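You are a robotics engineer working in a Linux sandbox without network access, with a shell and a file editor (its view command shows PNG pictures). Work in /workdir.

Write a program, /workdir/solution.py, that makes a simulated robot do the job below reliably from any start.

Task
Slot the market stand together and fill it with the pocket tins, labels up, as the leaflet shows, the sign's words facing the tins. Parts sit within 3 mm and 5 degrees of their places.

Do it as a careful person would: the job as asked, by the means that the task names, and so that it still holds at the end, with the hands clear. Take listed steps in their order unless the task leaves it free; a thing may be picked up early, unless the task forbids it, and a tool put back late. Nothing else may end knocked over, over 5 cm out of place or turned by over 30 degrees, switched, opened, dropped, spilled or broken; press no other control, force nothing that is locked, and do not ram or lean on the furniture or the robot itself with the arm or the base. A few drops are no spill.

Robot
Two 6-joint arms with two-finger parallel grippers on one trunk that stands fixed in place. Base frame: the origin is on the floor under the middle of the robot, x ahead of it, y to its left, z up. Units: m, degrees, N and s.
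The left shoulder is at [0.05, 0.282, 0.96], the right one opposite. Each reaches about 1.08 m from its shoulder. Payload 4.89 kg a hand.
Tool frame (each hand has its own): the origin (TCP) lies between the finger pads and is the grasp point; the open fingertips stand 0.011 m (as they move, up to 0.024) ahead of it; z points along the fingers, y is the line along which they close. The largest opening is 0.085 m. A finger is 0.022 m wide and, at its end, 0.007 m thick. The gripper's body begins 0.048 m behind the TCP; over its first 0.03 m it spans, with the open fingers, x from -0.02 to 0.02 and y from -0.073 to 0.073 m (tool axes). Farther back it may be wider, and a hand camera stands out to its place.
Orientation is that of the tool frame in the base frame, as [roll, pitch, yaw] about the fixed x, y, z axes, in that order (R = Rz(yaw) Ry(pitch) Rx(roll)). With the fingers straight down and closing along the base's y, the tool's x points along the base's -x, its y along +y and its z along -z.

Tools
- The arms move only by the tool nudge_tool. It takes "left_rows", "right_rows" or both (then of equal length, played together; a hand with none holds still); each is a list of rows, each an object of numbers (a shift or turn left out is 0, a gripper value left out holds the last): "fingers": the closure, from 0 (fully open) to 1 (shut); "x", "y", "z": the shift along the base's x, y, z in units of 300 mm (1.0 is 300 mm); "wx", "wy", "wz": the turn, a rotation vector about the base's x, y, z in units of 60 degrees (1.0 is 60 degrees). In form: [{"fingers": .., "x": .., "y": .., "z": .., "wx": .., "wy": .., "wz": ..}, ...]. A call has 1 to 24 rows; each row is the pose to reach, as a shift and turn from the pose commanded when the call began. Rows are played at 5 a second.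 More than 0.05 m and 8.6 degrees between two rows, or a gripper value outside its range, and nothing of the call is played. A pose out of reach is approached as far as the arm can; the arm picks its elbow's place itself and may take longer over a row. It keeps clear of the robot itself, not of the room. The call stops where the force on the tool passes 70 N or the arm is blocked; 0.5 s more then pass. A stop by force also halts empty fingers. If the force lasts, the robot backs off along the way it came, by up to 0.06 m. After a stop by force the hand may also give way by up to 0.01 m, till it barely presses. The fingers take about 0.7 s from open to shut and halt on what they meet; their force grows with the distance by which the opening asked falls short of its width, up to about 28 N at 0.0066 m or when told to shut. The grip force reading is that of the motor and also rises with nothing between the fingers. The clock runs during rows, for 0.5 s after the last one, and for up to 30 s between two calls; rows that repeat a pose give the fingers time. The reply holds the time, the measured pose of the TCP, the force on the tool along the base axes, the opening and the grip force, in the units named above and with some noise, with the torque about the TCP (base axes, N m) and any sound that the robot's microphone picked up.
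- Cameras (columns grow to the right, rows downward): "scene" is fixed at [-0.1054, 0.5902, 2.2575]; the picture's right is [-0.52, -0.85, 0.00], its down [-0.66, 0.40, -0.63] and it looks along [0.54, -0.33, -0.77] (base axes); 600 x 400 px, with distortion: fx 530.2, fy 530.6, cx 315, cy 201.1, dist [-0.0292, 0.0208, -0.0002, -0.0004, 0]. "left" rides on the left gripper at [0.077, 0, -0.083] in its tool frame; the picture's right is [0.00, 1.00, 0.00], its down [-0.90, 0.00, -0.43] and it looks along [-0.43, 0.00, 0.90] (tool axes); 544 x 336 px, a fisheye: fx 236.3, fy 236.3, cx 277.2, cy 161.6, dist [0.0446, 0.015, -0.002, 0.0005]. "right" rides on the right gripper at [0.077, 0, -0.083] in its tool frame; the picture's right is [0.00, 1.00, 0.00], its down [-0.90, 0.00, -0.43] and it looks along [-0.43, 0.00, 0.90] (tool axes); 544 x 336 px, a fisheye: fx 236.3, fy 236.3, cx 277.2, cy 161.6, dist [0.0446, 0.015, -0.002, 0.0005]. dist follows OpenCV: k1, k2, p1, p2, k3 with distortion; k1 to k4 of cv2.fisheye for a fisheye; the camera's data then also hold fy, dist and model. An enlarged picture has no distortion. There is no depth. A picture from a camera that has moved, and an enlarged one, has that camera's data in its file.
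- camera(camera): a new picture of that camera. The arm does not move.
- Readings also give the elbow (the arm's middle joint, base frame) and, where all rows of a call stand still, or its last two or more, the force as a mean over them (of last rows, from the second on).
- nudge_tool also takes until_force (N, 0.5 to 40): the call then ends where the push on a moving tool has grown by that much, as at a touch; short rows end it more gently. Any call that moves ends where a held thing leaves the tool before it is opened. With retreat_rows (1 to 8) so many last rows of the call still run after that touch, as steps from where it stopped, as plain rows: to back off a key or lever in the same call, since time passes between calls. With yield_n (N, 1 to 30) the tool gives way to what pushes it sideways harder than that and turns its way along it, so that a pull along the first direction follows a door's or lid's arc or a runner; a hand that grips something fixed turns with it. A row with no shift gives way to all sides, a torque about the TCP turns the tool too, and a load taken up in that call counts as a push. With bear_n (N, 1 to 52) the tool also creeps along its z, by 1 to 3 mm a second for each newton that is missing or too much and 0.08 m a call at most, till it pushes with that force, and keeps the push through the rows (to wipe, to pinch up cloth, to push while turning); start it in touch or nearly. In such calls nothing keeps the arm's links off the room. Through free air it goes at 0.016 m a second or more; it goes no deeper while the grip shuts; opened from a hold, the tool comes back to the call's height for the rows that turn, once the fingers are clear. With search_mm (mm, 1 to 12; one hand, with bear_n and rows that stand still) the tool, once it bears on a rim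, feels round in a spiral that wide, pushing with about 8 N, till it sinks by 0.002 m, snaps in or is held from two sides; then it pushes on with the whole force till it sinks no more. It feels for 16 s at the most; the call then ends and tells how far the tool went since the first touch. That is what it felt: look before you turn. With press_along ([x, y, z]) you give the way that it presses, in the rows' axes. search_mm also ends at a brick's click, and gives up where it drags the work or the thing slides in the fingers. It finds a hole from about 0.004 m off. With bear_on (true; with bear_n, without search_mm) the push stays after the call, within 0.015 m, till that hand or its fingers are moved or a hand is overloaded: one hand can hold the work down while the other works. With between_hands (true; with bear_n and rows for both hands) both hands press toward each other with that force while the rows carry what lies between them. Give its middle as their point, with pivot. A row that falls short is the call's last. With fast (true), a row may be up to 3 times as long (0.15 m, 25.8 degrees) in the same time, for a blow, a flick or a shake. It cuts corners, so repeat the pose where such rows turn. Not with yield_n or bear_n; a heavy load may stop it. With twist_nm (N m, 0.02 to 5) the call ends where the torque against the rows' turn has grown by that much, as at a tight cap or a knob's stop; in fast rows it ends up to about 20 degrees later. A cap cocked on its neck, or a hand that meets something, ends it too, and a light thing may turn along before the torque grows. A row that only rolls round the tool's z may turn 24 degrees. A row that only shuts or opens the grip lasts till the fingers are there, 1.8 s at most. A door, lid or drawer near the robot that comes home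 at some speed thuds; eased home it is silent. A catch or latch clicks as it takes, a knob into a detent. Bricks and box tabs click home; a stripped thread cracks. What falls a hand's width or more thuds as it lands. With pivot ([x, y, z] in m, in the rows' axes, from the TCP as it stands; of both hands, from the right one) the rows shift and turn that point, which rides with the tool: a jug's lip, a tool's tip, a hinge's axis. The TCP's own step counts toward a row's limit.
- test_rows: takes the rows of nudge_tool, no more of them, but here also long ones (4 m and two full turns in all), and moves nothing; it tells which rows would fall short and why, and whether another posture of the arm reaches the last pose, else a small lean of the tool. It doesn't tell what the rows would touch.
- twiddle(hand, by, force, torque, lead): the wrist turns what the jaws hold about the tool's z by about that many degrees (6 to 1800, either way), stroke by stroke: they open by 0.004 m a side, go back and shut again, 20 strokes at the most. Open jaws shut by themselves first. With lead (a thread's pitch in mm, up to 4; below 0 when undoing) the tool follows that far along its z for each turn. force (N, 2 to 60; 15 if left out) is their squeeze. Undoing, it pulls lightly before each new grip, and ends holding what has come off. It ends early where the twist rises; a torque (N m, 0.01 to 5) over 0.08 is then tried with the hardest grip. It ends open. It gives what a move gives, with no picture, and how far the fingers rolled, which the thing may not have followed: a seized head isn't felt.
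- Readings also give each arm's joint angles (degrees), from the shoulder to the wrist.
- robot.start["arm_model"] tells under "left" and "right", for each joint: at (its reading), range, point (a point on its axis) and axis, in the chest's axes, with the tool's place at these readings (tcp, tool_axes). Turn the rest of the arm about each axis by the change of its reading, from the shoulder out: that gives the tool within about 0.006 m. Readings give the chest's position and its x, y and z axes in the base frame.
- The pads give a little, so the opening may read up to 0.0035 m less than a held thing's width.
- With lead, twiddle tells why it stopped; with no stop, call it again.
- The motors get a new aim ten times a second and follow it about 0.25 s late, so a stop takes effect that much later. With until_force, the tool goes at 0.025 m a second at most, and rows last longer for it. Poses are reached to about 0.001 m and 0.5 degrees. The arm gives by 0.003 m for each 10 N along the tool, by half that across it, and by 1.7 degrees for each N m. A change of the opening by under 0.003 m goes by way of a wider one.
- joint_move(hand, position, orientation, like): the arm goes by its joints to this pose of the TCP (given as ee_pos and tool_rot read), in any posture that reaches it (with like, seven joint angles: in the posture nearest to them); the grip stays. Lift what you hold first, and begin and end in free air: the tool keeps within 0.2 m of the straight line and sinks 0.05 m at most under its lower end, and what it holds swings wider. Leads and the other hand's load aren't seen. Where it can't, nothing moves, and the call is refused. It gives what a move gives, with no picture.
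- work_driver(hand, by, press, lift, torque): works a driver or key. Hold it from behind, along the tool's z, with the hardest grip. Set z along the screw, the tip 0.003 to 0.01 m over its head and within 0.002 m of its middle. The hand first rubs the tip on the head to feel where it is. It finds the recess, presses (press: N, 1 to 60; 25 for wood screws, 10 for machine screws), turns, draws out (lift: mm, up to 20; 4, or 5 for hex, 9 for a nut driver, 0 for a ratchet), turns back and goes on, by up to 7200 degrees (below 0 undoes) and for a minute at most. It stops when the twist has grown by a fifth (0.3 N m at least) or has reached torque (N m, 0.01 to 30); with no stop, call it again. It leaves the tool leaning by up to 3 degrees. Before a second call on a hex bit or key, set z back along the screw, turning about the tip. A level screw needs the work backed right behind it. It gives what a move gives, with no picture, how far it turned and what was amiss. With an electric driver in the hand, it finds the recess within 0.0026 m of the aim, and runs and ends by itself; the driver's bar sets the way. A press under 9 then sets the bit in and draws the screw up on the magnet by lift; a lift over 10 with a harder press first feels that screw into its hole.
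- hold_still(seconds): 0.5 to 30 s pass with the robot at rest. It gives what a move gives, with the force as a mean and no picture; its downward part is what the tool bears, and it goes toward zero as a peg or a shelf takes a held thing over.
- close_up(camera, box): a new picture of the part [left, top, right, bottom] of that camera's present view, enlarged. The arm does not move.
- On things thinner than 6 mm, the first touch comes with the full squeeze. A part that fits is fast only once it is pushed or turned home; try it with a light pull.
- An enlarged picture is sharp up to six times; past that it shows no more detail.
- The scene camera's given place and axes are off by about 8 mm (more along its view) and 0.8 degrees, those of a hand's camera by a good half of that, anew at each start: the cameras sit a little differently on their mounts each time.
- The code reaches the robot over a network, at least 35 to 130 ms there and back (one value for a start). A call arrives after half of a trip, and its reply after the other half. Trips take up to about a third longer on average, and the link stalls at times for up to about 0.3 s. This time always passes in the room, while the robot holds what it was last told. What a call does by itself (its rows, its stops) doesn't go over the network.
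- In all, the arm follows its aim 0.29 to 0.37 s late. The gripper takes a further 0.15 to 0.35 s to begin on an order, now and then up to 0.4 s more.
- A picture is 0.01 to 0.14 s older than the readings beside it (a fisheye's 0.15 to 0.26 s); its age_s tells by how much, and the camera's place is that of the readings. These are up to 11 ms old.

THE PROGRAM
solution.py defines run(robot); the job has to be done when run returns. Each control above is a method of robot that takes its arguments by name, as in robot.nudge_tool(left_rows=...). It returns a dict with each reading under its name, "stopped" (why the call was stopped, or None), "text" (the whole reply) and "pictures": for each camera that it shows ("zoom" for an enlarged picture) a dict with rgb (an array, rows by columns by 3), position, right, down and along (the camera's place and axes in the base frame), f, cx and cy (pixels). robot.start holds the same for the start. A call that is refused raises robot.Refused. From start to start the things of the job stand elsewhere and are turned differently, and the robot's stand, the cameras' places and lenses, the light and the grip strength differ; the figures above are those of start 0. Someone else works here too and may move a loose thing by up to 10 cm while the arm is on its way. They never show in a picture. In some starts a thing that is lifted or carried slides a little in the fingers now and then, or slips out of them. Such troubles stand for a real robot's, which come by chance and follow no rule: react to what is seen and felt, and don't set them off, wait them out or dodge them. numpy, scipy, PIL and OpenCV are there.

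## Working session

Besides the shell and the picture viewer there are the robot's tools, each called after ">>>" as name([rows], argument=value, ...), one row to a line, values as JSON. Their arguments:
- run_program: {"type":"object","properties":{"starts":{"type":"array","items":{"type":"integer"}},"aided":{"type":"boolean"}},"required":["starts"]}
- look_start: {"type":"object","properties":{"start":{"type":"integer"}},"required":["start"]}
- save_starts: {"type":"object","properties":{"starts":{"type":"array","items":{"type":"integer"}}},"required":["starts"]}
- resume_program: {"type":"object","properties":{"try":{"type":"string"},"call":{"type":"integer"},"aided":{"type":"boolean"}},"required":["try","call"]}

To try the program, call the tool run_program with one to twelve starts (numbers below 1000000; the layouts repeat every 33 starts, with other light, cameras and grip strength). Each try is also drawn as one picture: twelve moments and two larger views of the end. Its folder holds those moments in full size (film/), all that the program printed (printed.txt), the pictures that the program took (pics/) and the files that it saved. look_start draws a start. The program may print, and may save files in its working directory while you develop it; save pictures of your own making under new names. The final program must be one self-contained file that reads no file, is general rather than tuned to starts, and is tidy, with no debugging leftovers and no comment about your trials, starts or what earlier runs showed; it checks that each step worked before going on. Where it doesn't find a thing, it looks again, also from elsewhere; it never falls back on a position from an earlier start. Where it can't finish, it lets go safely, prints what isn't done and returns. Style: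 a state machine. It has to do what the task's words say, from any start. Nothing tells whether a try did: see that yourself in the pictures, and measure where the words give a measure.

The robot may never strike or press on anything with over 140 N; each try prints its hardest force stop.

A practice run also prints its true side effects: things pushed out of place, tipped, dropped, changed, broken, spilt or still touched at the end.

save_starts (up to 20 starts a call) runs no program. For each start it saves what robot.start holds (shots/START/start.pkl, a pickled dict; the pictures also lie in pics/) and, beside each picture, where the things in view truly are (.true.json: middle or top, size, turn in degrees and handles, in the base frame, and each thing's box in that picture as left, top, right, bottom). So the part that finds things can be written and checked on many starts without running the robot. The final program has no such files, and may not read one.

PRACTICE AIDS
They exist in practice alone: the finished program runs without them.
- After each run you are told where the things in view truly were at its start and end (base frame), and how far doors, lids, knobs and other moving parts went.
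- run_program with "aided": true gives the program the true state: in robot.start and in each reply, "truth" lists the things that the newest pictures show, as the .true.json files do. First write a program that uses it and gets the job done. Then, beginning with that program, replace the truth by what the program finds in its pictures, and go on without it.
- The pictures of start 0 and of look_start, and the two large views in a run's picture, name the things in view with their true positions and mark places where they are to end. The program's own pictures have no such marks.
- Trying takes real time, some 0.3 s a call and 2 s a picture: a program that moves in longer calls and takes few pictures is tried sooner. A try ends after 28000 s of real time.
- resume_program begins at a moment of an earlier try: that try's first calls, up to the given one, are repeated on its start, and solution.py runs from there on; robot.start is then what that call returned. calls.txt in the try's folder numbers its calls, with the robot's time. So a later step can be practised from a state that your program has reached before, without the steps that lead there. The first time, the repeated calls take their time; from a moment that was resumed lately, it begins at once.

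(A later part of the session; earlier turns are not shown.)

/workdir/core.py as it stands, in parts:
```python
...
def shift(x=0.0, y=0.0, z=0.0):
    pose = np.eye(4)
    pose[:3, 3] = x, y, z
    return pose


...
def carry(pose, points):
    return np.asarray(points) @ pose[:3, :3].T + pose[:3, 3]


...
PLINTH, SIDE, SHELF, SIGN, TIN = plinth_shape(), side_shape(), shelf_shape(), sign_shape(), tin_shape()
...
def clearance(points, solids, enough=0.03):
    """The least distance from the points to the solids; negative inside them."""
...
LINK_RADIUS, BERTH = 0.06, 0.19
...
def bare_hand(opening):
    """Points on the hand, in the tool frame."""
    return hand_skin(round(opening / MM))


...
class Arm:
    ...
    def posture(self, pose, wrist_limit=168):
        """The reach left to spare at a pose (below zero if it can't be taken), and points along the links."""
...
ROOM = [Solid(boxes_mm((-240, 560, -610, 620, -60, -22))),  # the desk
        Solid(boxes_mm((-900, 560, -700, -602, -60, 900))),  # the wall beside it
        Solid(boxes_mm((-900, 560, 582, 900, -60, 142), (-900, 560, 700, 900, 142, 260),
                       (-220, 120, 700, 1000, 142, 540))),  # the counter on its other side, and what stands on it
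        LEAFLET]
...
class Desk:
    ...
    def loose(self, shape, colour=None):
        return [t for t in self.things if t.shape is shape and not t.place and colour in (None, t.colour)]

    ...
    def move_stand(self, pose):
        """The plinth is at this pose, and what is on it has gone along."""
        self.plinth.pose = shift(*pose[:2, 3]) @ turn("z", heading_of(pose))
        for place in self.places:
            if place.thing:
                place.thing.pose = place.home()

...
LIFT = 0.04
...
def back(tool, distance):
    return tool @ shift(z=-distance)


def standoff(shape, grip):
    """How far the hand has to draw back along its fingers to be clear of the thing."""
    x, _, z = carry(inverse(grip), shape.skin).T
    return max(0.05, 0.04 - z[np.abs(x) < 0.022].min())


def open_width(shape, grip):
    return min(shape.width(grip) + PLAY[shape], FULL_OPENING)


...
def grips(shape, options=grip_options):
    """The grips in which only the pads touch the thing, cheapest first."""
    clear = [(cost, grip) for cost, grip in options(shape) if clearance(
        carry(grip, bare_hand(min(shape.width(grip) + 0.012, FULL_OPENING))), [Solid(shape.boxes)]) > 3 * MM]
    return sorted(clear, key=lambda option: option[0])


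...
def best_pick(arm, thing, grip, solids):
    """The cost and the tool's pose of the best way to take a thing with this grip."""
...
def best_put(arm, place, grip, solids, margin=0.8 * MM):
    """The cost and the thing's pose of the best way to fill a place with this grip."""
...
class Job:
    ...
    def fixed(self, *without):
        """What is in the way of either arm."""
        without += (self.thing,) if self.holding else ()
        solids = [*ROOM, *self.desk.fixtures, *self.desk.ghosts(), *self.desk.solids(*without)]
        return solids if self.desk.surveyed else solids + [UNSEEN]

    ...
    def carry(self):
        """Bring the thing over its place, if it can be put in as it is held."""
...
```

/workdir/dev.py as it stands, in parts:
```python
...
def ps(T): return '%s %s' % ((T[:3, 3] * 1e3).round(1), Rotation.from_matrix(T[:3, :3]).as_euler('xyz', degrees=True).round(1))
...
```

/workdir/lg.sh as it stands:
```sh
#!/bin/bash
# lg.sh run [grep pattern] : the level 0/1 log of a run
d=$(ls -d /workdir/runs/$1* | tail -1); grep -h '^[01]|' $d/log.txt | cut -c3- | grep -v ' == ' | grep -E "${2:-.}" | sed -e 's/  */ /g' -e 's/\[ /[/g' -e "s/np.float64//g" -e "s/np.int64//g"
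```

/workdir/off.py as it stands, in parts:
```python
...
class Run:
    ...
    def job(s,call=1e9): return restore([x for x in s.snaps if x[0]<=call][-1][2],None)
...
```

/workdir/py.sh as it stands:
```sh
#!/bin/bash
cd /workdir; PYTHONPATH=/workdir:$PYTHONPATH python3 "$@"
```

>>> run_program(starts=[324,325,326,327,328,329,330,331,332,335,344,347])

```text
start 324: the program ran to its end; ended at 705 s after 332 calls; force stops 0; side effects: none; picture: runs/034_start324/film.png
truly, at the start (base frame, m): stand plinth middle [0.888, 0.002, 0.751], turned -90.0 degrees; stepped side middle [0.887, -0.368, 0.825], turned -90.0 degrees; stepped side middle [0.887, -0.42, 0.825], turned -90.0 degrees; tin shelf middle [0.854, 0.408, 0.762], turned 4.0 degrees; calendula pocket tin middle [0.702, -0.279, 0.749], turned 59.0 degrees; calendula pocket tin middle [0.778, -0.205, 0.758], turned 15.0 degrees; calendula pocket tin middle [0.963, -0.19, 0.758], turned -16.0 degrees; tin shelf middle [0.86, 0.33, 0.762], turned 4.0 degrees; comfrey pocket tin middle [0.741, -0.389, 0.756], turned -49.0 degrees; comfrey pocket tin middle [0.707, -0.148, 0.749], turned 53.0 degrees; comfrey pocket tin middle [0.963, -0.25, 0.758], turned 84.0 degrees; tin shelf middle [0.866, 0.252, 0.762], turned 4.0 degrees; lavender pocket tin middle [0.883, -0.19, 0.758], turned 110.0 degrees; lavender pocket tin middle [0.691, 0.043, 0.749], turned 92.0 degrees; lavender pocket tin middle [0.963, -0.31, 0.758], turned -176.0 degrees; green sign middle [0.871, 0.182, 0.78], turned 4.0 degrees
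truly, at the end (base frame, m): stand plinth middle [0.888, 0.002, 0.751], turned -90.0 degrees; stepped side middle [0.896, 0.1, 0.824], turned -90.0 degrees; stepped side middle [0.896, -0.096, 0.824], turned -90.0 degrees; tin shelf middle [0.824, 0.002, 0.787], turned -90.0 degrees; calendula pocket tin middle [0.824, 0.062, 0.797], turned 74.0 degrees; calendula pocket tin middle [0.823, 0.002, 0.797], turned 30.0 degrees; calendula pocket tin middle [0.824, -0.058, 0.797], turned 45.0 degrees; tin shelf middle [0.883, 0.002, 0.817], turned -90.0 degrees; comfrey pocket tin middle [0.883, 0.061, 0.827], turned -16.0 degrees; comfrey pocket tin middle [0.883, 0.001, 0.827], turned 53.0 degrees; comfrey pocket tin middle [0.883, -0.059, 0.827], turned 69.0 degrees; tin shelf middle [0.941, 0.002, 0.847], turned -90.0 degrees; lavender pocket tin middle [0.941, 0.001, 0.857], turned 125.0 degrees; lavender pocket tin middle [0.94, 0.062, 0.857], turned 106.0 degrees; lavender pocket tin middle [0.94, -0.058, 0.857], turned -161.0 degrees; green sign middle [0.983, 0.001, 0.899], turned -90.0 degrees
The stand is assembled and filled.
332 705s cpu 83 s

start 325: the program ran to its end; ended at 702 s after 314 calls; force stops 0; side effects: none; picture: runs/034_start325/film.png
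truly, at the start (base frame, m): stand plinth middle [0.888, 0.002, 0.751], turned -90.0 degrees; stepped side middle [0.87, -0.376, 0.825], turned -97.0 degrees; stepped side middle [0.864, -0.427, 0.825], turned -97.0 degrees; tin shelf middle [0.887, 0.387, 0.762], turned -3.0 degrees; calendula pocket tin middle [0.882, -0.258, 0.758], turned -97.0 degrees; calendula pocket tin middle [0.728, -0.287, 0.755], turned 26.0 degrees; calendula pocket tin middle [0.969, -0.209, 0.758], turned -23.0 degrees; tin shelf middle [0.882, 0.309, 0.762], turned -3.0 degrees; comfrey pocket tin middle [0.707, 0.055, 0.749], turned -37.0 degrees; comfrey pocket tin middle [0.712, -0.366, 0.754], turned -150.0 degrees; comfrey pocket tin middle [0.88, -0.197, 0.758], turned 159.0 degrees; tin shelf middle [0.878, 0.231, 0.762], turned -3.0 degrees; lavender pocket tin middle [0.806, -0.214, 0.758], turned -103.0 degrees; lavender pocket tin middle [0.749, -0.186, 0.757], turned 83.0 degrees; lavender pocket tin middle [0.953, -0.328, 0.758], turned 177.0 degrees; green sign middle [0.874, 0.161, 0.78], turned -3.0 degrees
truly, at the end (base frame, m): stand plinth middle [0.888, 0.002, 0.751], turned -90.0 degrees; stepped side middle [0.896, -0.096, 0.824], turned -90.0 degrees; stepped side middle [0.896, 0.1, 0.824], turned -90.0 degrees; tin shelf middle [0.825, 0.002, 0.787], turned -90.0 degrees; calendula pocket tin middle [0.824, 0.002, 0.797], turned -83.0 degrees; calendula pocket tin middle [0.825, 0.063, 0.797], turned 39.0 degrees; calendula pocket tin middle [0.824, -0.059, 0.797], turned -9.0 degrees; tin shelf middle [0.883, 0.002, 0.817], turned -90.0 degrees; comfrey pocket tin middle [0.883, 0.002, 0.827], turned -35.0 degrees; comfrey pocket tin middle [0.882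, 0.061, 0.827], turned -122.0 degrees; comfrey pocket tin middle [0.882, -0.059, 0.827], turned 159.0 degrees; tin shelf middle [0.94, 0.002, 0.847], turned -90.0 degrees; lavender pocket tin middle [0.94, 0.003, 0.857], turned -88.0 degrees; lavender pocket tin middle [0.94, 0.062, 0.857], turned 98.0 degrees; lavender pocket tin middle [0.94, -0.057, 0.857], turned -169.0 degrees; green sign middle [0.983, 0.001, 0.899], turned -90.0 degrees
The stand is assembled and filled.
314 702s cpu 103 s

start 326: the program ran to its end; ended at 744 s after 343 calls; force stops 0; side effects: none; picture: runs/034_start326/film.png
truly, at the start (base frame, m): stand plinth middle [0.838, 0.002, 0.751], turned -90.0 degrees; stepped side middle [0.837, -0.368, 0.825], turned -90.0 degrees; stepped side middle [0.837, -0.42, 0.825], turned -90.0 degrees; tin shelf middle [0.803, 0.411, 0.762], turned 8.0 degrees; calendula pocket tin middle [0.815, -0.197, 0.758], turned -136.0 degrees; calendula pocket tin middle [0.663, -0.332, 0.749], turned -164.0 degrees; calendula pocket tin middle [0.913, -0.19, 0.758], turned -16.0 degrees; tin shelf middle [0.813, 0.334, 0.762], turned 8.0 degrees; comfrey pocket tin middle [0.659, 0.0, 0.749], turned -66.0 degrees; comfrey pocket tin middle [0.833, -0.31, 0.758], turned 47.0 degrees; comfrey pocket tin middle [0.913, -0.25, 0.758], turned 84.0 degrees; tin shelf middle [0.824, 0.257, 0.762], turned 8.0 degrees; lavender pocket tin middle [0.666, -0.132, 0.749], turned 153.0 degrees; lavender pocket tin middle [0.75, -0.322, 0.758], turned -122.0 degrees; lavender pocket tin middle [1.012, -0.32, 0.749], turned 47.0 degrees; green sign middle [0.833, 0.187, 0.78], turned 8.0 degrees
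truly, at the end (base frame, m): stand plinth middle [0.838, 0.002, 0.751], turned -90.0 degrees; stepped side middle [0.846, 0.1, 0.824], turned -90.0 degrees; stepped side middle [0.846, -0.096, 0.824], turned -90.0 degrees; tin shelf middle [0.775, 0.003, 0.787], turned -90.0 degrees; calendula pocket tin middle [0.776, 0.003, 0.797], turned -122.0 degrees; calendula pocket tin middle [0.775, 0.062, 0.797], turned -148.0 degrees; calendula pocket tin middle [0.775, -0.059, 0.797], turned -1.0 degrees; tin shelf middle [0.833, 0.002, 0.817], turned -90.0 degrees; comfrey pocket tin middle [0.833, 0.062, 0.827], turned -66.0 degrees; comfrey pocket tin middle [0.834, 0.001, 0.827], turned 77.0 degrees; comfrey pocket tin middle [0.832, -0.059, 0.827], turned 99.0 degrees; tin shelf middle [0.891, 0.002, 0.847], turned -90.0 degrees; lavender pocket tin middle [0.892, 0.063, 0.857], turned 153.0 degrees; lavender pocket tin middle [0.892, 0.001, 0.857], turned -76.0 degrees; lavender pocket tin middle [0.89, -0.057, 0.857], turned 47.0 degrees; green sign middle [0.933, 0.001, 0.899], turned -90.0 degrees
The stand is assembled and filled.
343 744s cpu 95 s

start 327: the program ran to its end; ended at 637 s after 302 calls; force stops 0; side effects: none; picture: runs/034_start327/film.png
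truly, at the start (base frame, m): stand plinth middle [0.665, -0.52, 0.751], turned -135.0 degrees; stepped side middle [0.402, -0.781, 0.825], turned -135.0 degrees; stepped side middle [0.366, -0.818, 0.825], turned -135.0 degrees; tin shelf middle [0.936, -0.224, 0.762], turned -46.0 degrees; calendula pocket tin middle [0.483, -0.695, 0.758], turned -135.0 degrees; calendula pocket tin middle [0.374, -0.684, 0.758], turned -165.0 degrees; calendula pocket tin middle [0.582, -0.709, 0.758], turned -61.0 degrees; tin shelf middle [0.88, -0.278, 0.762], turned -46.0 degrees; comfrey pocket tin middle [0.469, -0.596, 0.758], turned -35.0 degrees; comfrey pocket tin middle [0.384, -0.535, 0.749], turned -157.0 degrees; comfrey pocket tin middle [0.54, -0.752, 0.758], turned 39.0 degrees; tin shelf middle [0.824, -0.332, 0.762], turned -46.0 degrees; lavender pocket tin middle [0.481, -0.469, 0.749], turned -30.0 degrees; lavender pocket tin middle [0.426, -0.639, 0.758], turned 102.0 degrees; lavender pocket tin middle [0.497, -0.794, 0.758], turned 139.0 degrees; green sign middle [0.773, -0.381, 0.78], turned -46.0 degrees
truly, at the end (base frame, m): stand plinth middle [0.665, -0.52, 0.751], turned -135.0 degrees; stepped side middle [0.739, -0.456, 0.824], turned -135.0 degrees; stepped side middle [0.601, -0.595, 0.824], turned -135.0 degrees; tin shelf middle [0.62, -0.476, 0.787], turned 45.0 degrees; calendula pocket tin middle [0.662, -0.433, 0.797], turned -120.0 degrees; calendula pocket tin middle [0.577, -0.518, 0.797], turned -120.0 degrees; calendula pocket tin middle [0.62, -0.476, 0.797], turned -76.0 degrees; tin shelf middle [0.661, -0.517, 0.817], turned 45.0 degrees; comfrey pocket tin middle [0.619, -0.559, 0.827], turned -50.0 degrees; comfrey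 pocket tin middle [0.66, -0.517, 0.827], turned -23.0 degrees; comfrey pocket tin middle [0.703, -0.474, 0.827], turned 24.0 degrees; tin shelf middle [0.702, -0.558, 0.847], turned 45.0 degrees; lavender pocket tin middle [0.659, -0.6, 0.857], turned -74.0 degrees; lavender pocket tin middle [0.743, -0.516, 0.857], turned 117.0 degrees; lavender pocket tin middle [0.702, -0.558, 0.857], turned 169.0 degrees; green sign middle [0.732, -0.587, 0.899], turned -135.0 degrees
The stand is assembled and filled.
302 637s cpu 89 s

start 328: the program ran to its end; ended at 608 s after 355 calls; force stops 0; side effects: none; picture: runs/034_start328/film.png
truly, at the start (base frame, m): stand plinth middle [0.838, 0.002, 0.751], turned -90.0 degrees; stepped side middle [0.837, -0.368, 0.825], turned -90.0 degrees; stepped side middle [0.837, -0.42, 0.825], turned -90.0 degrees; tin shelf middle [0.808, 0.405, 0.762], turned 8.0 degrees; calendula pocket tin middle [0.833, -0.25, 0.758], turned -90.0 degrees; calendula pocket tin middle [0.645, -0.184, 0.749], turned -110.0 degrees; calendula pocket tin middle [0.913, -0.19, 0.758], turned -16.0 degrees; tin shelf middle [0.818, 0.328, 0.762], turned 8.0 degrees; comfrey pocket tin middle [0.649, -0.27, 0.749], turned -113.0 degrees; comfrey pocket tin middle [0.833, -0.31, 0.758], turned 47.0 degrees; comfrey pocket tin middle [0.913, -0.25, 0.758], turned 84.0 degrees; tin shelf middle [0.828, 0.25, 0.762], turned 8.0 degrees; lavender pocket tin middle [0.753, -0.196, 0.758], turned 95.0 degrees; lavender pocket tin middle [0.765, -0.307, 0.758], turned 72.0 degrees; lavender pocket tin middle [0.691, -0.338, 0.756], turned -160.0 degrees; green sign middle [0.837, 0.181, 0.78], turned 8.0 degrees
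truly, at the end (base frame, m): stand plinth middle [0.838, 0.002, 0.751], turned -90.0 degrees; stepped side middle [0.846, 0.1, 0.824], turned -90.0 degrees; stepped side middle [0.837, -0.42, 0.825], turned -90.0 degrees; tin shelf middle [0.808, 0.405, 0.762], turned 8.0 degrees; calendula pocket tin middle [0.833, -0.25, 0.758], turned -90.0 degrees; calendula pocket tin middle [0.645, -0.184, 0.749], turned -110.0 degrees; calendula pocket tin middle [0.913, -0.19, 0.758], turned -16.0 degrees; tin shelf middle [0.818, 0.328, 0.762], turned 8.0 degrees; comfrey pocket tin middle [0.649, -0.27, 0.749], turned -113.0 degrees; comfrey pocket tin middle [0.833, -0.31, 0.758], turned 47.0 degrees; comfrey pocket tin middle [0.913, -0.25, 0.758], turned 84.0 degrees; tin shelf middle [0.828, 0.25, 0.762], turned 8.0 degrees; lavender pocket tin middle [0.753, -0.196, 0.758], turned 95.0 degrees; lavender pocket tin middle [0.765, -0.307, 0.758], turned 72.0 degrees; lavender pocket tin middle [0.691, -0.338, 0.756], turned -160.0 degrees; green sign middle [0.837, 0.181, 0.78], turned 8.0 degrees
Not done: right side, lowest shelf, middle shelf, top shelf, calendula tin 1, calendula tin 2, calendula tin 3, comfrey tin 1, comfrey tin 2, comfrey tin 3, lavender tin 1, lavender tin 2, lavender tin 3, sign
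355 608s cpu 49 s

start 329: the program ran to its end; ended at 720 s after 344 calls; force stops 0; side effects: none; picture: runs/034_start329/film.png
truly, at the start (base frame, m): stand plinth middle [0.888, -0.048, 0.751], turned -90.0 degrees; stepped side middle [0.898, -0.408, 0.825], turned -88.0 degrees; stepped side middle [0.9, -0.46, 0.825], turned -88.0 degrees; tin shelf middle [0.873, 0.36, 0.762], turned 0.0 degrees; calendula pocket tin middle [0.717, -0.342, 0.749], turned 155.0 degrees; calendula pocket tin middle [0.71, -0.199, 0.749], turned 93.0 degrees; calendula pocket tin middle [0.723, -0.1, 0.749], turned -106.0 degrees; tin shelf middle [0.874, 0.282, 0.762], turned 0.0 degrees; comfrey pocket tin middle [0.709, -0.274, 0.749], turned 88.0 degrees; comfrey pocket tin middle [0.888, -0.261, 0.758], turned 97.0 degrees; comfrey pocket tin middle [0.969, -0.287, 0.758], turned 86.0 degrees; tin shelf middle [0.874, 0.204, 0.762], turned 0.0 degrees; lavender pocket tin middle [0.784, -0.208, 0.758], turned 95.0 degrees; lavender pocket tin middle [0.838, -0.327, 0.758], turned 9.0 degrees; lavender pocket tin middle [0.972, -0.347, 0.758], turned -174.0 degrees; green sign middle [0.875, 0.134, 0.78], turned 0.0 degrees
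truly, at the end (base frame, m): stand plinth middle [0.888, -0.048, 0.751], turned -90.0 degrees; stepped side middle [0.895, 0.05, 0.824], turned -90.0 degrees; stepped side middle [0.896, -0.146, 0.824], turned -90.0 degrees; tin shelf middle [0.825, -0.049, 0.787], turned -90.0 degrees; calendula pocket tin middle [0.824, -0.049, 0.797], turned -176.0 degrees; calendula pocket tin middle [0.826, 0.011, 0.797], turned 109.0 degrees; calendula pocket tin middle [0.824, -0.109, 0.797], turned -121.0 degrees; tin shelf middle [0.882, -0.048, 0.817], turned -90.0 degrees; comfrey pocket tin middle [0.882, 0.012, 0.827], turned 103.0 degrees; comfrey pocket tin middle [0.881, -0.048, 0.827], turned 112.0 degrees; comfrey pocket tin middle [0.882, -0.108, 0.827], turned 57.0 degrees; tin shelf middle [0.94, -0.049, 0.847], turned 90.0 degrees; lavender pocket tin middle [0.94, 0.011, 0.857], turned 93.0 degrees; lavender pocket tin middle [0.939, -0.05, 0.857], turned 39.0 degrees; lavender pocket tin middle [0.94, -0.109, 0.857], turned -158.0 degrees; green sign middle [0.983, -0.049, 0.899], turned -90.0 degrees
The stand is assembled and filled.
344 720s cpu 95 s

start 330: the program ran to its end; ended at 705 s after 316 calls; force stops 0; side effects: none; picture: runs/034_start330/film.png
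truly, at the start (base frame, m): stand plinth middle [0.838, 0.002, 0.751], turned -90.0 degrees; stepped side middle [0.837, -0.368, 0.825], turned -90.0 degrees; stepped side middle [0.837, -0.42, 0.825], turned -90.0 degrees; tin shelf middle [0.831, 0.391, 0.762], turned -2.0 degrees; calendula pocket tin middle [0.659, -0.327, 0.749], turned 8.0 degrees; calendula pocket tin middle [0.65, -0.254, 0.749], turned -79.0 degrees; calendula pocket tin middle [0.913, -0.19, 0.758], turned -16.0 degrees; tin shelf middle [0.827, 0.313, 0.762], turned -2.0 degrees; comfrey pocket tin middle [0.729, -0.168, 0.758], turned 1.0 degrees; comfrey pocket tin middle [0.808, -0.184, 0.758], turned 25.0 degrees; comfrey pocket tin middle [0.913, -0.25, 0.758], turned 84.0 degrees; tin shelf middle [0.824, 0.235, 0.762], turned -2.0 degrees; lavender pocket tin middle [0.661, 0.027, 0.749], turned -20.0 degrees; lavender pocket tin middle [0.759, -0.297, 0.758], turned 113.0 degrees; lavender pocket tin middle [0.913, -0.31, 0.758], turned -176.0 degrees; green sign middle [0.821, 0.165, 0.78], turned -2.0 degrees
truly, at the end (base frame, m): stand plinth middle [0.838, 0.002, 0.751], turned -90.0 degrees; stepped side middle [0.846, 0.1, 0.824], turned -90.0 degrees; stepped side middle [0.845, -0.096, 0.824], turned -90.0 degrees; tin shelf middle [0.775, 0.002, 0.787], turned -90.0 degrees; calendula pocket tin middle [0.775, 0.004, 0.797], turned 23.0 degrees; calendula pocket tin middle [0.774, 0.062, 0.797], turned -64.0 degrees; calendula pocket tin middle [0.774, -0.057, 0.797], turned -31.0 degrees; tin shelf middle [0.833, 0.002, 0.817], turned -90.0 degrees; comfrey pocket tin middle [0.834, 0.063, 0.827], turned 1.0 degrees; comfrey pocket tin middle [0.833, 0.003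, 0.827], turned 25.0 degrees; comfrey pocket tin middle [0.831, -0.058, 0.827], turned 69.0 degrees; tin shelf middle [0.891, 0.002, 0.847], turned -90.0 degrees; lavender pocket tin middle [0.891, 0.063, 0.857], turned 9.0 degrees; lavender pocket tin middle [0.891, 0.003, 0.857], turned 128.0 degrees; lavender pocket tin middle [0.89, -0.058, 0.857], turned -175.0 degrees; green sign middle [0.932, 0.001, 0.899], turned -90.0 degrees
The stand is assembled and filled.
316 705s cpu 100 s

start 331: the program ran to its end; ended at 655 s after 311 calls; force stops 0; side effects: none; picture: runs/034_start331/film.png
truly, at the start (base frame, m): stand plinth middle [0.838, 0.002, 0.751], turned -90.0 degrees; stepped side middle [0.837, -0.368, 0.825], turned -90.0 degrees; stepped side middle [0.837, -0.42, 0.825], turned -90.0 degrees; tin shelf middle [0.815, 0.404, 0.762], turned 5.0 degrees; calendula pocket tin middle [1.01, -0.338, 0.749], turned 90.0 degrees; calendula pocket tin middle [0.753, -0.31, 0.758], turned -53.0 degrees; calendula pocket tin middle [0.913, -0.19, 0.758], turned -16.0 degrees; tin shelf middle [0.822, 0.327, 0.762], turned 5.0 degrees; comfrey pocket tin middle [0.683, -0.383, 0.754], turned 65.0 degrees; comfrey pocket tin middle [0.665, -0.313, 0.749], turned 136.0 degrees; comfrey pocket tin middle [0.685, -0.195, 0.755], turned 91.0 degrees; tin shelf middle [0.829, 0.249, 0.762], turned 5.0 degrees; lavender pocket tin middle [0.833, -0.19, 0.758], turned 110.0 degrees; lavender pocket tin middle [0.753, -0.25, 0.758], turned 147.0 degrees; lavender pocket tin middle [0.913, -0.31, 0.758], turned -176.0 degrees; green sign middle [0.835, 0.179, 0.78], turned 5.0 degrees
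truly, at the end (base frame, m): stand plinth middle [0.838, 0.002, 0.751], turned -90.0 degrees; stepped side middle [0.846, 0.1, 0.824], turned -90.0 degrees; stepped side middle [0.846, -0.096, 0.824], turned -90.0 degrees; tin shelf middle [0.775, 0.002, 0.787], turned -90.0 degrees; calendula pocket tin middle [0.774, -0.059, 0.797], turned 90.0 degrees; calendula pocket tin middle [0.775, 0.061, 0.797], turned -68.0 degrees; calendula pocket tin middle [0.775, 0.002, 0.797], turned -31.0 degrees; tin shelf middle [0.833, 0.002, 0.817], turned -90.0 degrees; comfrey pocket tin middle [0.833, 0.002, 0.827], turned 96.0 degrees; comfrey pocket tin middle [0.833, 0.062, 0.827], turned 151.0 degrees; comfrey pocket tin middle [0.833, -0.059, 0.827], turned 106.0 degrees; tin shelf middle [0.891, 0.002, 0.847], turned -90.0 degrees; lavender pocket tin middle [0.891, 0.001, 0.857], turned 125.0 degrees; lavender pocket tin middle [0.891, 0.062, 0.857], turned 162.0 degrees; lavender pocket tin middle [0.891, -0.059, 0.857], turned -176.0 degrees; green sign middle [0.933, 0.001, 0.899], turned -90.0 degrees
The stand is assembled and filled.
311 655s cpu 83 s

start 332: the program ran to its end; ended at 698 s after 331 calls; force stops 0; side effects: none; picture: runs/034_start332/film.png
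truly, at the start (base frame, m): stand plinth middle [0.838, 0.002, 0.751], turned -90.0 degrees; stepped side middle [0.84, -0.37, 0.825], turned -90.0 degrees; stepped side middle [0.84, -0.422, 0.825], turned -90.0 degrees; tin shelf middle [0.817, 0.409, 0.762], turned 0.0 degrees; calendula pocket tin middle [0.653, -0.406, 0.749], turned -76.0 degrees; calendula pocket tin middle [0.743, -0.269, 0.758], turned 45.0 degrees; calendula pocket tin middle [0.917, -0.192, 0.758], turned -16.0 degrees; tin shelf middle [0.817, 0.331, 0.762], turned 0.0 degrees; comfrey pocket tin middle [0.644, -0.082, 0.749], turned -146.0 degrees; comfrey pocket tin middle [0.836, -0.312, 0.758], turned 47.0 degrees; comfrey pocket tin middle [0.917, -0.252, 0.758], turned 84.0 degrees; tin shelf middle [0.817, 0.253, 0.762], turned 0.0 degrees; lavender pocket tin middle [0.832, -0.221, 0.758], turned 23.0 degrees; lavender pocket tin middle [0.666, 0.0, 0.749], turned 140.0 degrees; lavender pocket tin middle [0.647, -0.256, 0.749], turned 146.0 degrees; green sign middle [0.817, 0.183, 0.78], turned 0.0 degrees
truly, at the end (base frame, m): stand plinth middle [0.838, 0.002, 0.751], turned -90.0 degrees; stepped side middle [0.845, 0.1, 0.824], turned -90.0 degrees; stepped side middle [0.845, -0.096, 0.824], turned -90.0 degrees; tin shelf middle [0.774, 0.002, 0.787], turned -90.0 degrees; calendula pocket tin middle [0.773, 0.063, 0.797], turned -46.0 degrees; calendula pocket tin middle [0.773, 0.003, 0.797], turned 62.0 degrees; calendula pocket tin middle [0.774, -0.058, 0.797], turned -1.0 degrees; tin shelf middle [0.832, 0.001, 0.817], turned -90.0 degrees; comfrey pocket tin middle [0.831, 0.062, 0.827], turned -145.0 degrees; comfrey pocket tin middle [0.831, 0.0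, 0.827], turned 77.0 degrees; comfrey pocket tin middle [0.831, -0.058, 0.827], turned 83.0 degrees; tin shelf middle [0.891, 0.002, 0.847], turned -90.0 degrees; lavender pocket tin middle [0.891, -0.057, 0.857], turned 8.0 degrees; lavender pocket tin middle [0.89, 0.062, 0.857], turned 171.0 degrees; lavender pocket tin middle [0.891, 0.002, 0.857], turned 162.0 degrees; green sign middle [0.932, 0.001, 0.899], turned -90.0 degrees
The stand is assembled and filled.
331 698s cpu 87 s

start 335: the program ran to its end; ended at 605 s after 296 calls; force stops 0; side effects: none; picture: runs/034_start335/film.png
truly, at the start (base frame, m): stand plinth middle [0.662, 0.523, 0.751], turned -45.0 degrees; stepped side middle [0.923, 0.261, 0.825], turned -45.0 degrees; stepped side middle [0.96, 0.224, 0.825], turned -45.0 degrees; tin shelf middle [0.369, 0.785, 0.762], turned 44.0 degrees; calendula pocket tin middle [0.837, 0.342, 0.758], turned -45.0 degrees; calendula pocket tin middle [0.822, 0.243, 0.758], turned -8.0 degrees; calendula pocket tin middle [0.601, 0.335, 0.749], turned 86.0 degrees; tin shelf middle [0.423, 0.729, 0.762], turned 44.0 degrees; comfrey pocket tin middle [0.704, 0.216, 0.749], turned 100.0 degrees; comfrey pocket tin middle [0.795, 0.167, 0.754], turned 131.0 degrees; comfrey pocket tin middle [0.682, 0.294, 0.756], turned 161.0 degrees; tin shelf middle [0.478, 0.673, 0.762], turned 44.0 degrees; lavender pocket tin middle [0.794, 0.384, 0.758], turned 155.0 degrees; lavender pocket tin middle [0.78, 0.285, 0.758], turned -168.0 degrees; lavender pocket tin middle [0.936, 0.356, 0.758], turned -131.0 degrees; green sign middle [0.527, 0.623, 0.78], turned 44.0 degrees
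truly, at the end (base frame, m): stand plinth middle [0.662, 0.523, 0.751], turned -45.0 degrees; stepped side middle [0.598, 0.598, 0.824], turned -45.0 degrees; stepped side middle [0.736, 0.459, 0.824], turned -45.0 degrees; tin shelf middle [0.616, 0.478, 0.787], turned -45.0 degrees; calendula pocket tin middle [0.615, 0.478, 0.797], turned -30.0 degrees; calendula pocket tin middle [0.658, 0.436, 0.797], turned 22.0 degrees; calendula pocket tin middle [0.573, 0.521, 0.797], turned 114.0 degrees; tin shelf middle [0.658, 0.519, 0.817], turned -45.0 degrees; comfrey pocket tin middle [0.616, 0.563, 0.827], turned 131.0 degrees; comfrey pocket tin middle [0.7, 0.476, 0.827], turned 163.0 degrees; comfrey pocket tin middle [0.658, 0.519, 0.827], turned -168.0 degrees; tin shelf middle [0.699, 0.561, 0.847], turned -45.0 degrees; lavender pocket tin middle [0.699, 0.562, 0.857], turned -160.0 degrees; lavender pocket tin middle [0.656, 0.602, 0.857], turned -108.0 degrees; lavender pocket tin middle [0.74, 0.518, 0.857], turned -116.0 degrees; green sign middle [0.729, 0.589, 0.899], turned -45.0 degrees
The stand is assembled and filled.
296 605s cpu 67 s

start 344: the program ran to its end; ended at 690 s after 306 calls; force stops 0; side effects: none; picture: runs/034_start344/film.png
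truly, at the start (base frame, m): stand plinth middle [0.629, -0.556, 0.751], turned -135.0 degrees; stepped side middle [0.364, -0.824, 0.825], turned -135.0 degrees; stepped side middle [0.327, -0.861, 0.825], turned -135.0 degrees; tin shelf middle [0.894, -0.271, 0.762], turned -44.0 degrees; calendula pocket tin middle [0.445, -0.738, 0.758], turned -135.0 degrees; calendula pocket tin middle [0.279, -0.691, 0.754], turned 10.0 degrees; calendula pocket tin middle [0.474, -0.688, 0.758], turned -55.0 degrees; tin shelf middle [0.841, -0.328, 0.762], turned -44.0 degrees; comfrey pocket tin middle [0.31, -0.61, 0.749], turned -151.0 degrees; comfrey pocket tin middle [0.384, -0.538, 0.749], turned 170.0 degrees; comfrey pocket tin middle [0.501, -0.794, 0.758], turned 39.0 degrees; tin shelf middle [0.787, -0.384, 0.762], turned -44.0 degrees; lavender pocket tin middle [0.445, -0.613, 0.758], turned 177.0 degrees; lavender pocket tin middle [0.379, -0.649, 0.758], turned 131.0 degrees; lavender pocket tin middle [0.459, -0.837, 0.758], turned 139.0 degrees; green sign middle [0.738, -0.435, 0.78], turned -44.0 degrees
truly, at the end (base frame, m): stand plinth middle [0.629, -0.556, 0.751], turned -135.0 degrees; stepped side middle [0.704, -0.492, 0.824], turned -135.0 degrees; stepped side middle [0.565, -0.63, 0.824], turned -135.0 degrees; tin shelf middle [0.584, -0.51, 0.787], turned 45.0 degrees; calendula pocket tin middle [0.627, -0.468, 0.797], turned -75.0 degrees; calendula pocket tin middle [0.541, -0.552, 0.797], turned -157.0 degrees; calendula pocket tin middle [0.584, -0.51, 0.797], turned -40.0 degrees; tin shelf middle [0.625, -0.552, 0.817], turned 45.0 degrees; comfrey pocket tin middle [0.582, -0.594, 0.827], turned 13.0 degrees; comfrey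 pocket tin middle [0.625, -0.551, 0.827], turned -102.0 degrees; comfrey pocket tin middle [0.667, -0.509, 0.827], turned 24.0 degrees; tin shelf middle [0.666, -0.593, 0.847], turned 45.0 degrees; lavender pocket tin middle [0.666, -0.592, 0.857], turned 161.0 degrees; lavender pocket tin middle [0.624, -0.635, 0.857], turned 176.0 degrees; lavender pocket tin middle [0.709, -0.55, 0.857], turned 170.0 degrees; green sign middle [0.697, -0.622, 0.899], turned -135.0 degrees
The stand is assembled and filled.
306 690s cpu 77 s

start 347: the program ran to its end; ended at 861 s after 411 calls; force stops 0; side effects: none; picture: runs/034_start347/film.png
truly, at the start (base frame, m): stand plinth middle [0.665, -0.52, 0.751], turned -135.0 degrees; stepped side middle [0.402, -0.781, 0.825], turned -135.0 degrees; stepped side middle [0.366, -0.818, 0.825], turned -135.0 degrees; tin shelf middle [0.928, -0.21, 0.762], turned -42.0 degrees; calendula pocket tin middle [0.483, -0.695, 0.758], turned -135.0 degrees; calendula pocket tin middle [0.293, -0.625, 0.749], turned 165.0 degrees; calendula pocket tin middle [0.465, -0.576, 0.758], turned 30.0 degrees; tin shelf middle [0.876, -0.268, 0.762], turned -42.0 degrees; comfrey pocket tin middle [0.487, -0.441, 0.749], turned -72.0 degrees; comfrey pocket tin middle [0.356, -0.564, 0.749], turned 101.0 degrees; comfrey pocket tin middle [0.383, -0.686, 0.758], turned -61.0 degrees; tin shelf middle [0.824, -0.326, 0.762], turned -42.0 degrees; lavender pocket tin middle [0.525, -0.653, 0.758], turned 65.0 degrees; lavender pocket tin middle [0.594, -0.363, 0.749], turned -122.0 degrees; lavender pocket tin middle [0.497, -0.794, 0.758], turned 139.0 degrees; green sign middle [0.778, -0.379, 0.78], turned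 -42.0 degrees
truly, at the end (base frame, m): stand plinth middle [0.665, -0.521, 0.751], turned -135.0 degrees; stepped side middle [0.6, -0.595, 0.824], turned -135.0 degrees; stepped side middle [0.739, -0.457, 0.824], turned -135.0 degrees; tin shelf middle [0.62, -0.476, 0.787], turned 45.0 degrees; calendula pocket tin middle [0.662, -0.434, 0.797], turned -150.0 degrees; calendula pocket tin middle [0.577, -0.517, 0.797], turned -15.0 degrees; calendula pocket tin middle [0.619, -0.475, 0.797], turned 30.0 degrees; tin shelf middle [0.661, -0.517, 0.817], turned 45.0 degrees; comfrey pocket tin middle [0.703, -0.476, 0.827], turned -87.0 degrees; comfrey pocket tin middle [0.619, -0.56, 0.827], turned -94.0 degrees; comfrey pocket tin middle [0.66, -0.517, 0.827], turned -31.0 degrees; tin shelf middle [0.702, -0.559, 0.847], turned 45.0 degrees; lavender pocket tin middle [0.659, -0.602, 0.857], turned 50.0 degrees; lavender pocket tin middle [0.702, -0.558, 0.857], turned -137.0 degrees; lavender pocket tin middle [0.744, -0.516, 0.857], turned 169.0 degrees; green sign middle [0.732, -0.587, 0.899], turned -135.0 degrees
The stand is assembled and filled.
411 861s cpu 103 s
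```

```bash
cd /workdir && python3 sm.py 034 | cut -c1-200 | head -60; ./lg.sh 034_start328 | cut -c1-200 | head -90
```

```text
034_start324 pecks 111121111111111 {'SEARCH': 1, 'CHOOSE': 18} 332 705s cpu 83 s
034_start325 pecks 111111111111111 {'SEARCH': 1, 'CHOOSE': 18} 314 702s cpu 103 s
034_start326 pecks 111111111111112 {'CHOOSE': 17} 343 744s cpu 95 s
034_start327 pecks 211111111111111 {'CHOOSE': 17, 'ALIGN': 16} 302 637s cpu 89 s
     41 108s in hand [ 4.8 0.2 -3. ] [-0. -4.2 -0. ] [80. 54.] 201 pad right 0.4
034_start328 pecks 1 {'SEARCH': 10, 'CHOOSE': 12, 'ALIGN': 1, 'REVIEW': 0} 355 608s cpu 49 s
     55 135s right side cost inf False
     84 180s right side cost inf False
     114 227s right side cost inf False
     144 274s right side cost inf False
     174 321s right side cost inf False
     204 369s right side cost inf False
     234 416s right side cost inf False
     264 463s right side cost inf False
     294 510s right side cost inf False
     324 557s right side cost inf False
034_start329 pecks 0211121111111111 {'CHOOSE': 18, 'ALIGN': 17} 344 720s cpu 95 s
     43 99s in hand [ -0.3 -0.6 -16.7] [-0.1 -0.1 -0.1] [88. 83.] 385 pad right -0.6
034_start330 pecks 111111111111111 {'CHOOSE': 17} 316 705s cpu 100 s
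     66 166s in hand [-1.1 0.1 2.8] [-0.2 -0.6 0.2] [83. 83.] 346 pad right -1.9
034_start331 pecks 111111111111111 {'CHOOSE': 17} 311 655s cpu 83 s
034_start332 pecks 111111111111111 {'SEARCH': 1, 'CHOOSE': 18} 331 698s cpu 87 s
034_start335 pecks 111111111111111 {'CHOOSE': 17} 296 605s cpu 67 s
034_start344 pecks 111111111111111 {'SEARCH': 1, 'CHOOSE': 18} 306 690s cpu 77 s
034_start347 pecks 98211111111111111 {'CHOOSE': 18, 'ALIGN': 23} 411 861s cpu 103 s
     145 317s in hand [ 4.2 0.3 -2.1] [ 0.2 -4.7 0.2] [70. 56.] 193 pad right 1.0
3 13s right plinth ('[20.6 11.5 -27.5] [0.1 -0.3 0.2]', (0.95), (305))
6 24s left plinth ('[-12.7 -8.8 14.5] [-0. 0.2 -0.5]', (0.99), (281))
8 27s left plinth ('[-10.3 -13.3 3.6] [0.5 0.2 -0.5]', (0.66), (211))
10 30s left plinth ('[-10.5 -13.9 14.4] [-0.2 0.2 -0.5]', (0.99), (304))
12 34s left plinth ('[-6.3 -14.5 14.7] [-0.4 -0.1 -0.5]', (0.95), (292))
14 38s left plinth ('[-14.3 -11.4 13.3] [-0.1 0.2 -0.6]', (0.98), (314))
16 40s left plinth ('[-14.1 -8.7 13.5] [-0.2 0.2 -0.5]', (1.0), (319))
16 40s left calibration [6.6 -4.1 10. ] [-0.1 -0.2 0.8] residual 0.22
16 40s left desk [848.6 15.4 761.4] [0. 0. -0.6]
19 49s right plinth ('[0.4 -13.8 -4.6] [-0.3 -0.3 0.9]', (1.0), (314))
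21 52s right plinth ('[-4.8 -4.9 -5.4] [0. -0.4 0.8]', (0.97), (308))
23 56s right plinth ('[-14.3 -3.7 -4.6] [0.4 -0.1 0.8]', (1.0), (304))
25 60s right plinth ('[-3.2 -4.1 -0.5] [0. -0.4 0.8]', (0.99), (318))
25 60s right calibration [-5.8 -4.4 -9.1] [0.4 0.2 0.1] residual 0.17
25 60s right desk [848. 15.2 762.1] [0. 0. 0.8]
27 64s found side [-16.6 -435.5 -12.8] [0. -0. -0.6] 0.82 296
27 64s found side [-16.1 -383.3 -12.5] [0.2 -0. -0.5] 0.74 265
27 64s found tin calendula [-19.3 -266. -10.4] [1.9 -2.1 -0. ] 0.98 54
27 64s found tin lavender [-97.8 -210.7 -12.1] [2.3 -1.2 -0. ] 0.98 54
27 64s found tin comfrey [-19.6 -325.6 -13.1] [1.6 -1.3 -0. ] 1.00 53
27 64s found tin comfrey [-201.7 -288.8 -12.7] [-3. 0.6 -0. ] 0.96 51
27 64s found tin lavender [-86.5 -322.5 -11.3] [1.7 -3.3 -0. ] 1.00 48
27 64s found tin lavender [-163.5 -350.4 -23.2] [0.2 -3.5 -0. ] 0.79 38
27 64s found tin comfrey [67.2 -263.4 -20.9] [-0.1 -4. 0. ] 0.97 37
29 68s found tin calendula [62.4 -206.2 -11.1] [0. -3.2 -0. ] 1.00 55
29 68s found tin calendula [-205.2 -198.7 -20.9] [0.1 2.3 0. ] 0.98 47
32 76s found sign [-10.5 163.1 -12.6] [-0.2 0. 7.1] 0.88 186
34 79s found shelf [-33.4 312. -5. ] [-0. 0. 7.] 0.99 215
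34 79s found shelf [-43. 389.3 -5.4] [-0. -0. 7.1] 0.87 215
34 79s found shelf [-23.9 234.6 -4.6] [-0.1 0. 7. ] 0.85 211
34 79s left side cost 7.9 ('right', '[-16.1 -383.3 -12.5] [0.2 -0. -0.5]', '[25. 0. 58.] [-180. 25. -180.]')
37 87s inspect ('[-15.7 -383. -12.9] [0.2 -0.2 -0.5]', (0.79), (285))
39 90s approach [-16.3 -383.7 -12.6] [0.1 -0.2 -0.3] [62. 91.] 502 [25. -0. 58.] [-180. 25. -180.]
41 95s grasp None [0.1 0.4 0. ] [0. -0. 0.2] [-0.3 -0.2 0.2]
42 97s closed 9.299999999999999 31.2 [-0.4 -0.6 -0.4]
43 100s lifted 9.299999999999999 [0.5 -0.1 -0.8]
43 100s carry left side 0.3 [0. 0. 0.] [0. 0. 0.]
45 104s stand ('[-0.4 -0.6 -0.5] [-0. 0.1 -0.1]', '0.96', (101))
48 110s register ('[-1.3 -0.1 0.5] [0. -0.1 0.1]', '0.94', (220))
48 110s register ('[-0. -0. -0.] [-0. -0. 0.]', '0.95', (222))
48 110s in hand [-0.9 -1. -0.3] [-0.3 -0. -0.3] [88. 77.] 377 pad right -1.0
50 128s peck [0.2 -0. 0.3] [-0.2 -0.2 -0.3] [0. 0.1 2.8]
55 135s verify [1.7 0.5 0.4] [0.2 -0.2 0.2] [81. 73.] 451
55 135s right side cost inf False
84 180s right side cost inf False
114 227s right side cost inf False
144 274s right side cost inf False
174 321s right side cost inf False
204 369s right side cost inf False
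234 416s right side cost inf False
264 463s right side cost inf False
294 510s right side cost inf False
324 557s right side cost inf False
355 608s cpu 49 s
```

```bash
cd /workdir && cat off.py | head -60; cat > _t.py <<'EOF'
from off import *
r=Run('034_start328'); job=r.job(55)
print(job.state, ps(job.desk.plinth.pose), ps(job.desk.anchor))
job.desk.move_stand(job.desk.anchor)
for t in job.desk.things: print(t.shape.name, t.colour, ps(t.pose), t.place and t.place.name)
place=job.desk.places[1]; thing=job.desk.loose(SIDE)[0]
for arm in job.arms:
    solids=job.fixed(thing)
    for cost,grip in grips(SIDE)[:12]:
        print(arm.name, cost, ps(grip), best_pick(arm,thing,grip,solids)[0], best_put(arm,place,grip,solids)[0])
EOF
./py.sh _t.py
```

```text
from dev import *
import dev,glob,re
from PIL import Image
class Run:
    def __init__(s,name):
        s.dir=sorted(glob.glob('/workdir/runs/%s*'%name))[-1]; d=pickle.load(open(s.dir+'/record.pkl','rb')); s.calls,s.snaps=d['calls'],d['snaps']
        files=sorted(glob.glob(s.dir+'/pics/*_zoom.png')); zs=[i for i,c in enumerate(s.calls) if c[0]=='close_up']
        s.files=dict(zip(zs,files[-len(zs):] if zs else []))
    def job(s,call=1e9): return restore([x for x in s.snaps if x[0]<=call][-1][2],None)
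    def view(s,i):
        name=s.calls[i][1]['camera']; arm=[a for a in s.job().arms if a.name==name][0]
        pic=dict(s.calls[i][2]['pictures']['zoom']); pic['rgb']=np.array(Image.open(s.files[i]).convert('RGB'))
        arm.reading=next(c[2] for c in s.calls[:i][::-1] if c[0]=='start' or name+'_rows' in c[1])
        if hasattr(arm,'mount'): return View(pic,inverse(arm.desk)@camera_pose(pic)@inverse(arm.mount),arm.eye,arm.opening)
        return View(pic,arm.pose,arm.eye,arm.opening)
def overlay(view,items,solids=(),sc=1):
    im=cv2.resize(view.rgb,None,fx=sc,fy=sc,interpolation=cv2.INTER_CUBIC) if sc!=1 else view.rgb.copy()
    for shape,pose in items:
        index,found,_,st,scale=view.match(shape,pose,0.8*MM,solids); px=view.project(carry(pose,shape.points[index]))[0]
        ok=(st>0)&(np.linalg.norm(px-found,axis=1)<np.maximum(1.2,.6*MM*scale))
        for p,o in zip(px,ok): cv2.circle(im,tuple((((p+.5)*sc-.5)*16).astype(int)),18,(0,80,255) if o else (255,0,0),-1,cv2.LINE_AA,4)
    return im[::-1,::-1]
def crop(view,im,point,half,sc=1):
    c=view.project(np.array([point]))[0][0]; c=((view.size-1-c)+.5)*sc
    return cv2.getRectSubPix(np.ascontiguousarray(im),(2*half,2*half),tuple(map(float,c)))
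def sheet(ims,cols,name='pics/m.png',sc=1):
    ims=[cv2.resize(np.ascontiguousarray(i),None,fx=sc,fy=sc,interpolation=cv2.INTER_AREA) for i in ims]
    while len(ims)%cols: ims.append(ims[0]*0)
    cv2.imwrite(name,np.vstack([np.hstack(ims[i:i+cols]) for i in range(0,len(ims),cols)])[...,::-1])
State.SEARCH [-10.3 -13.3   0. ] [ 0.   0.  -0.5] [-10.3 -13.3   0. ] [ 0.   0.  -0.5]
side None [ -16.6 -435.5  -12.8] [ 0.  -0.  -0.6] None
side None [ -2.4  84.6 -14. ] [ 0.   0.  -0.5] left side
tin calendula [ -19.3 -266.   -10.4] [ 1.9 -2.1 -0. ] None
tin lavender [ -97.8 -210.7  -12.1] [ 2.3 -1.2 -0. ] None
tin comfrey [ -19.2 -325.2  -14.6] [-1.6  3.2 -0. ] None
tin comfrey [-201.7 -288.8  -12.7] [-3.   0.6 -0. ] None
tin lavender [ -88.9 -320.6  -10.9] [4.4 1.2 0. ] None
tin lavender [-163.5 -350.4  -23.2] [ 0.2 -3.5 -0. ] None
tin comfrey [  67.2 -263.4  -20.9] [-0.1 -4.   0. ] None
tin calendula [  62.4 -206.2  -11.1] [ 0.  -3.2 -0. ] None
tin calendula [-205.2 -198.7  -20.9] [0.1 2.3 0. ] None
sign None [-10.5 163.1 -12.6] [-0.2  0.   7.1] None
shelf None [-33.4 312.   -5. ] [-0.  0.  7.] None
shelf None [-43.  389.3  -5.4] [-0.  -0.   7.1] None
shelf None [-23.9 234.6  -4.6] [-0.1  0.   7. ] None
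left 0.0 [25.  0. 58.] [180.  15. 180.] inf 3.6050103566216256
left 0.5 [25.  0. 58.] [180.  20. 180.] inf 1.6679881537405785
left 1.0 [25.  0. 58.] [180.  25. 180.] inf 0.3144527420544185
left 1.5 [25.  0. 64.] [180.  15. 180.] inf 3.689664184769093
left 1.5 [25.  0. 58.] [180.  30. 180.] inf 0.3144527420544185
left 2.0 [25.  0. 64.] [180.  10. 180.] inf inf
left 2.0 [25.  0. 64.] [180.  20. 180.] inf 1.7416466664520172
left 2.0 [25.  0. 58.] [180.  35. 180.] inf 0.3144527420544185
left 2.5 [25.  0. 64.] [180.  25. 180.] inf 0.3144527420544185
left 2.5 [25.  0. 58.] [180.  40. 180.] inf 0.3144527420544185
left 3.0 [25.  0. 70.] [180.  15. 180.] inf 3.7796047394439007
left 3.0 [25.  0. 64.] [180.  30. 180.] inf 0.3144527420544185
right 0.0 [25.  0. 58.] [180.  15. 180.] inf 0.21551720054404655
right 0.5 [25.  0. 58.] [180.  20. 180.] inf 0.21551720054404655
right 1.0 [25.  0. 58.] [180.  25. 180.] inf 0.21551720054404655
right 1.5 [25.  0. 64.] [180.  15. 180.] inf 0.21551720054404655
right 1.5 [25.  0. 58.] [180.  30. 180.] inf 0.21551720054404655
right 2.0 [25.  0. 64.] [180.  10. 180.] inf 0.21551720054404655
right 2.0 [25.  0. 64.] [180.  20. 180.] inf 0.21551720054404655
right 2.0 [25.  0. 58.] [180.  35. 180.] inf 0.21551720054404655
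right 2.5 [25.  0. 64.] [180.  25. 180.] inf 0.21551720054404655
right 2.5 [25.  0. 58.] [180.  40. 180.] inf 0.21551720054404655
right 3.0 [25.  0. 70.] [180.  15. 180.] inf 0.21551720054404655
right 3.0 [25.  0. 64.] [180.  30. 180.] inf 0.21551720054404655
```

```bash
cd /workdir && cat > _t.py <<'EOF'
from off import *
r=Run('034_start328'); job=r.job(55)
thing=job.desk.loose(SIDE)[0]; arm=job.arms[1]
solids=job.fixed(thing)
grip=grips(SIDE)[0][1]; tool=thing.pose@grip
for pose in [tool, back(tool,.008), back(tool,.025), back(tool,standoff(SIDE,grip)), shift(z=LIFT)@tool]:
    sp,links=arm.posture(pose,150)
    print(round(sp,3),[ (i,round(1e3*c,1)) for i,s in enumerate(solids) for c in [clearance(carry(pose,bare_hand(open_width(SIDE,grip))),[s])] if c<0.02], [(i,round(1e3*c,1)) for i,s in enumerate(solids) for c in [clearance(links,[s],.1)-LINK_RADIUS] if c<0.03])
print(len(ROOM),len(job.desk.fixtures), links*1e3)
EOF
./py.sh _t.py; ./lg.sh 034_start330 | head -16 | cut -c1-150; ./lg.sh 034_start328 | head -0; grep -h 'desk' runs/03[134]_*/log.txt | awk '{print $3,$5,$6,$7,$8,$9}' | head -80 | column -c 200
```

```text
0.184 [] [(1, np.float64(-5.9))]
0.186 [] [(1, np.float64(-5.8))]
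0.188 [] [(1, np.float64(-5.6))]
0.193 [] [(1, np.float64(-5.1))]
0.179 [] [(1, np.float64(-5.9))]
4 9 [[-501.6 -482.9  501.1]
 [-436.4 -495.9  459.5]
 [-371.1 -508.9  418. ]
 [-305.9 -521.9  376.5]
 [-240.7 -534.9  335. ]
 [-175.5 -547.9  293.5]
 [-162.4 -482.2  293.5]
 [-149.3 -416.5  293.5]
 [ -54.4 -435.4  319. ]]
3 14s right plinth ('[-42. 48.7 90.4] [0.2 0.7 -0.7]', (0.74), (175))
6 24s left plinth ('[-6.2 -9.5 11.4] [0.4 0.1 0.3]', (0.99), (290))
8 28s left plinth ('[-3.4 -9.5 11.8] [0.2 0.4 0.3]', (0.9), (275))
10 32s left plinth ('[-2.1 -6.9 11.7] [-0.2 0.4 0.3]', (0.95), (299))
12 36s left plinth ('[-3.6 -9.2 12.3] [0.2 0.4 0.3]', (0.99), (316))
12 36s left calibration [2.1 -4.6 -1. ] [-0.4 -0.1 0.1] residual 0.19
12 36s left desk [837.8 2. 762.1] [0. 0. -0.5]
15 45s right plinth ('[7.4 0.5 0.8] [0.4 -0.5 -0.1]', (1.0), (308))
17 49s right plinth ('[3. 6.1 0.5] [0.4 0.1 -0.2]', (0.98), (305))
19 53s right plinth ('[-3.2 5.7 1. ] [0.3 0.6 -0.2]', (0.99), (299))
21 57s right plinth ('[2.5 5.6 3.2] [0.8 0.2 0.1]', (0.98), (312))
21 57s right calibration [-5.2 -4.1 -1.8] [0.3 0.1 -1.2] residual 0.21
21 57s right desk [838. 1.4 762. ] [0. 0. 0.5]
23 61s found side [-4.8 -421.2 -12.8] [0.2 -0. -0.1] 0.82 294
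23 61s found side [-4.7 -368.9 -12.5] [0.4 -0. 0. ] 0.75 269
23 61s found tin lavender [71.6 -311.1 -11.8] [1.4 -3.1 -0. ] 1.00 56bash: column: command not found
```

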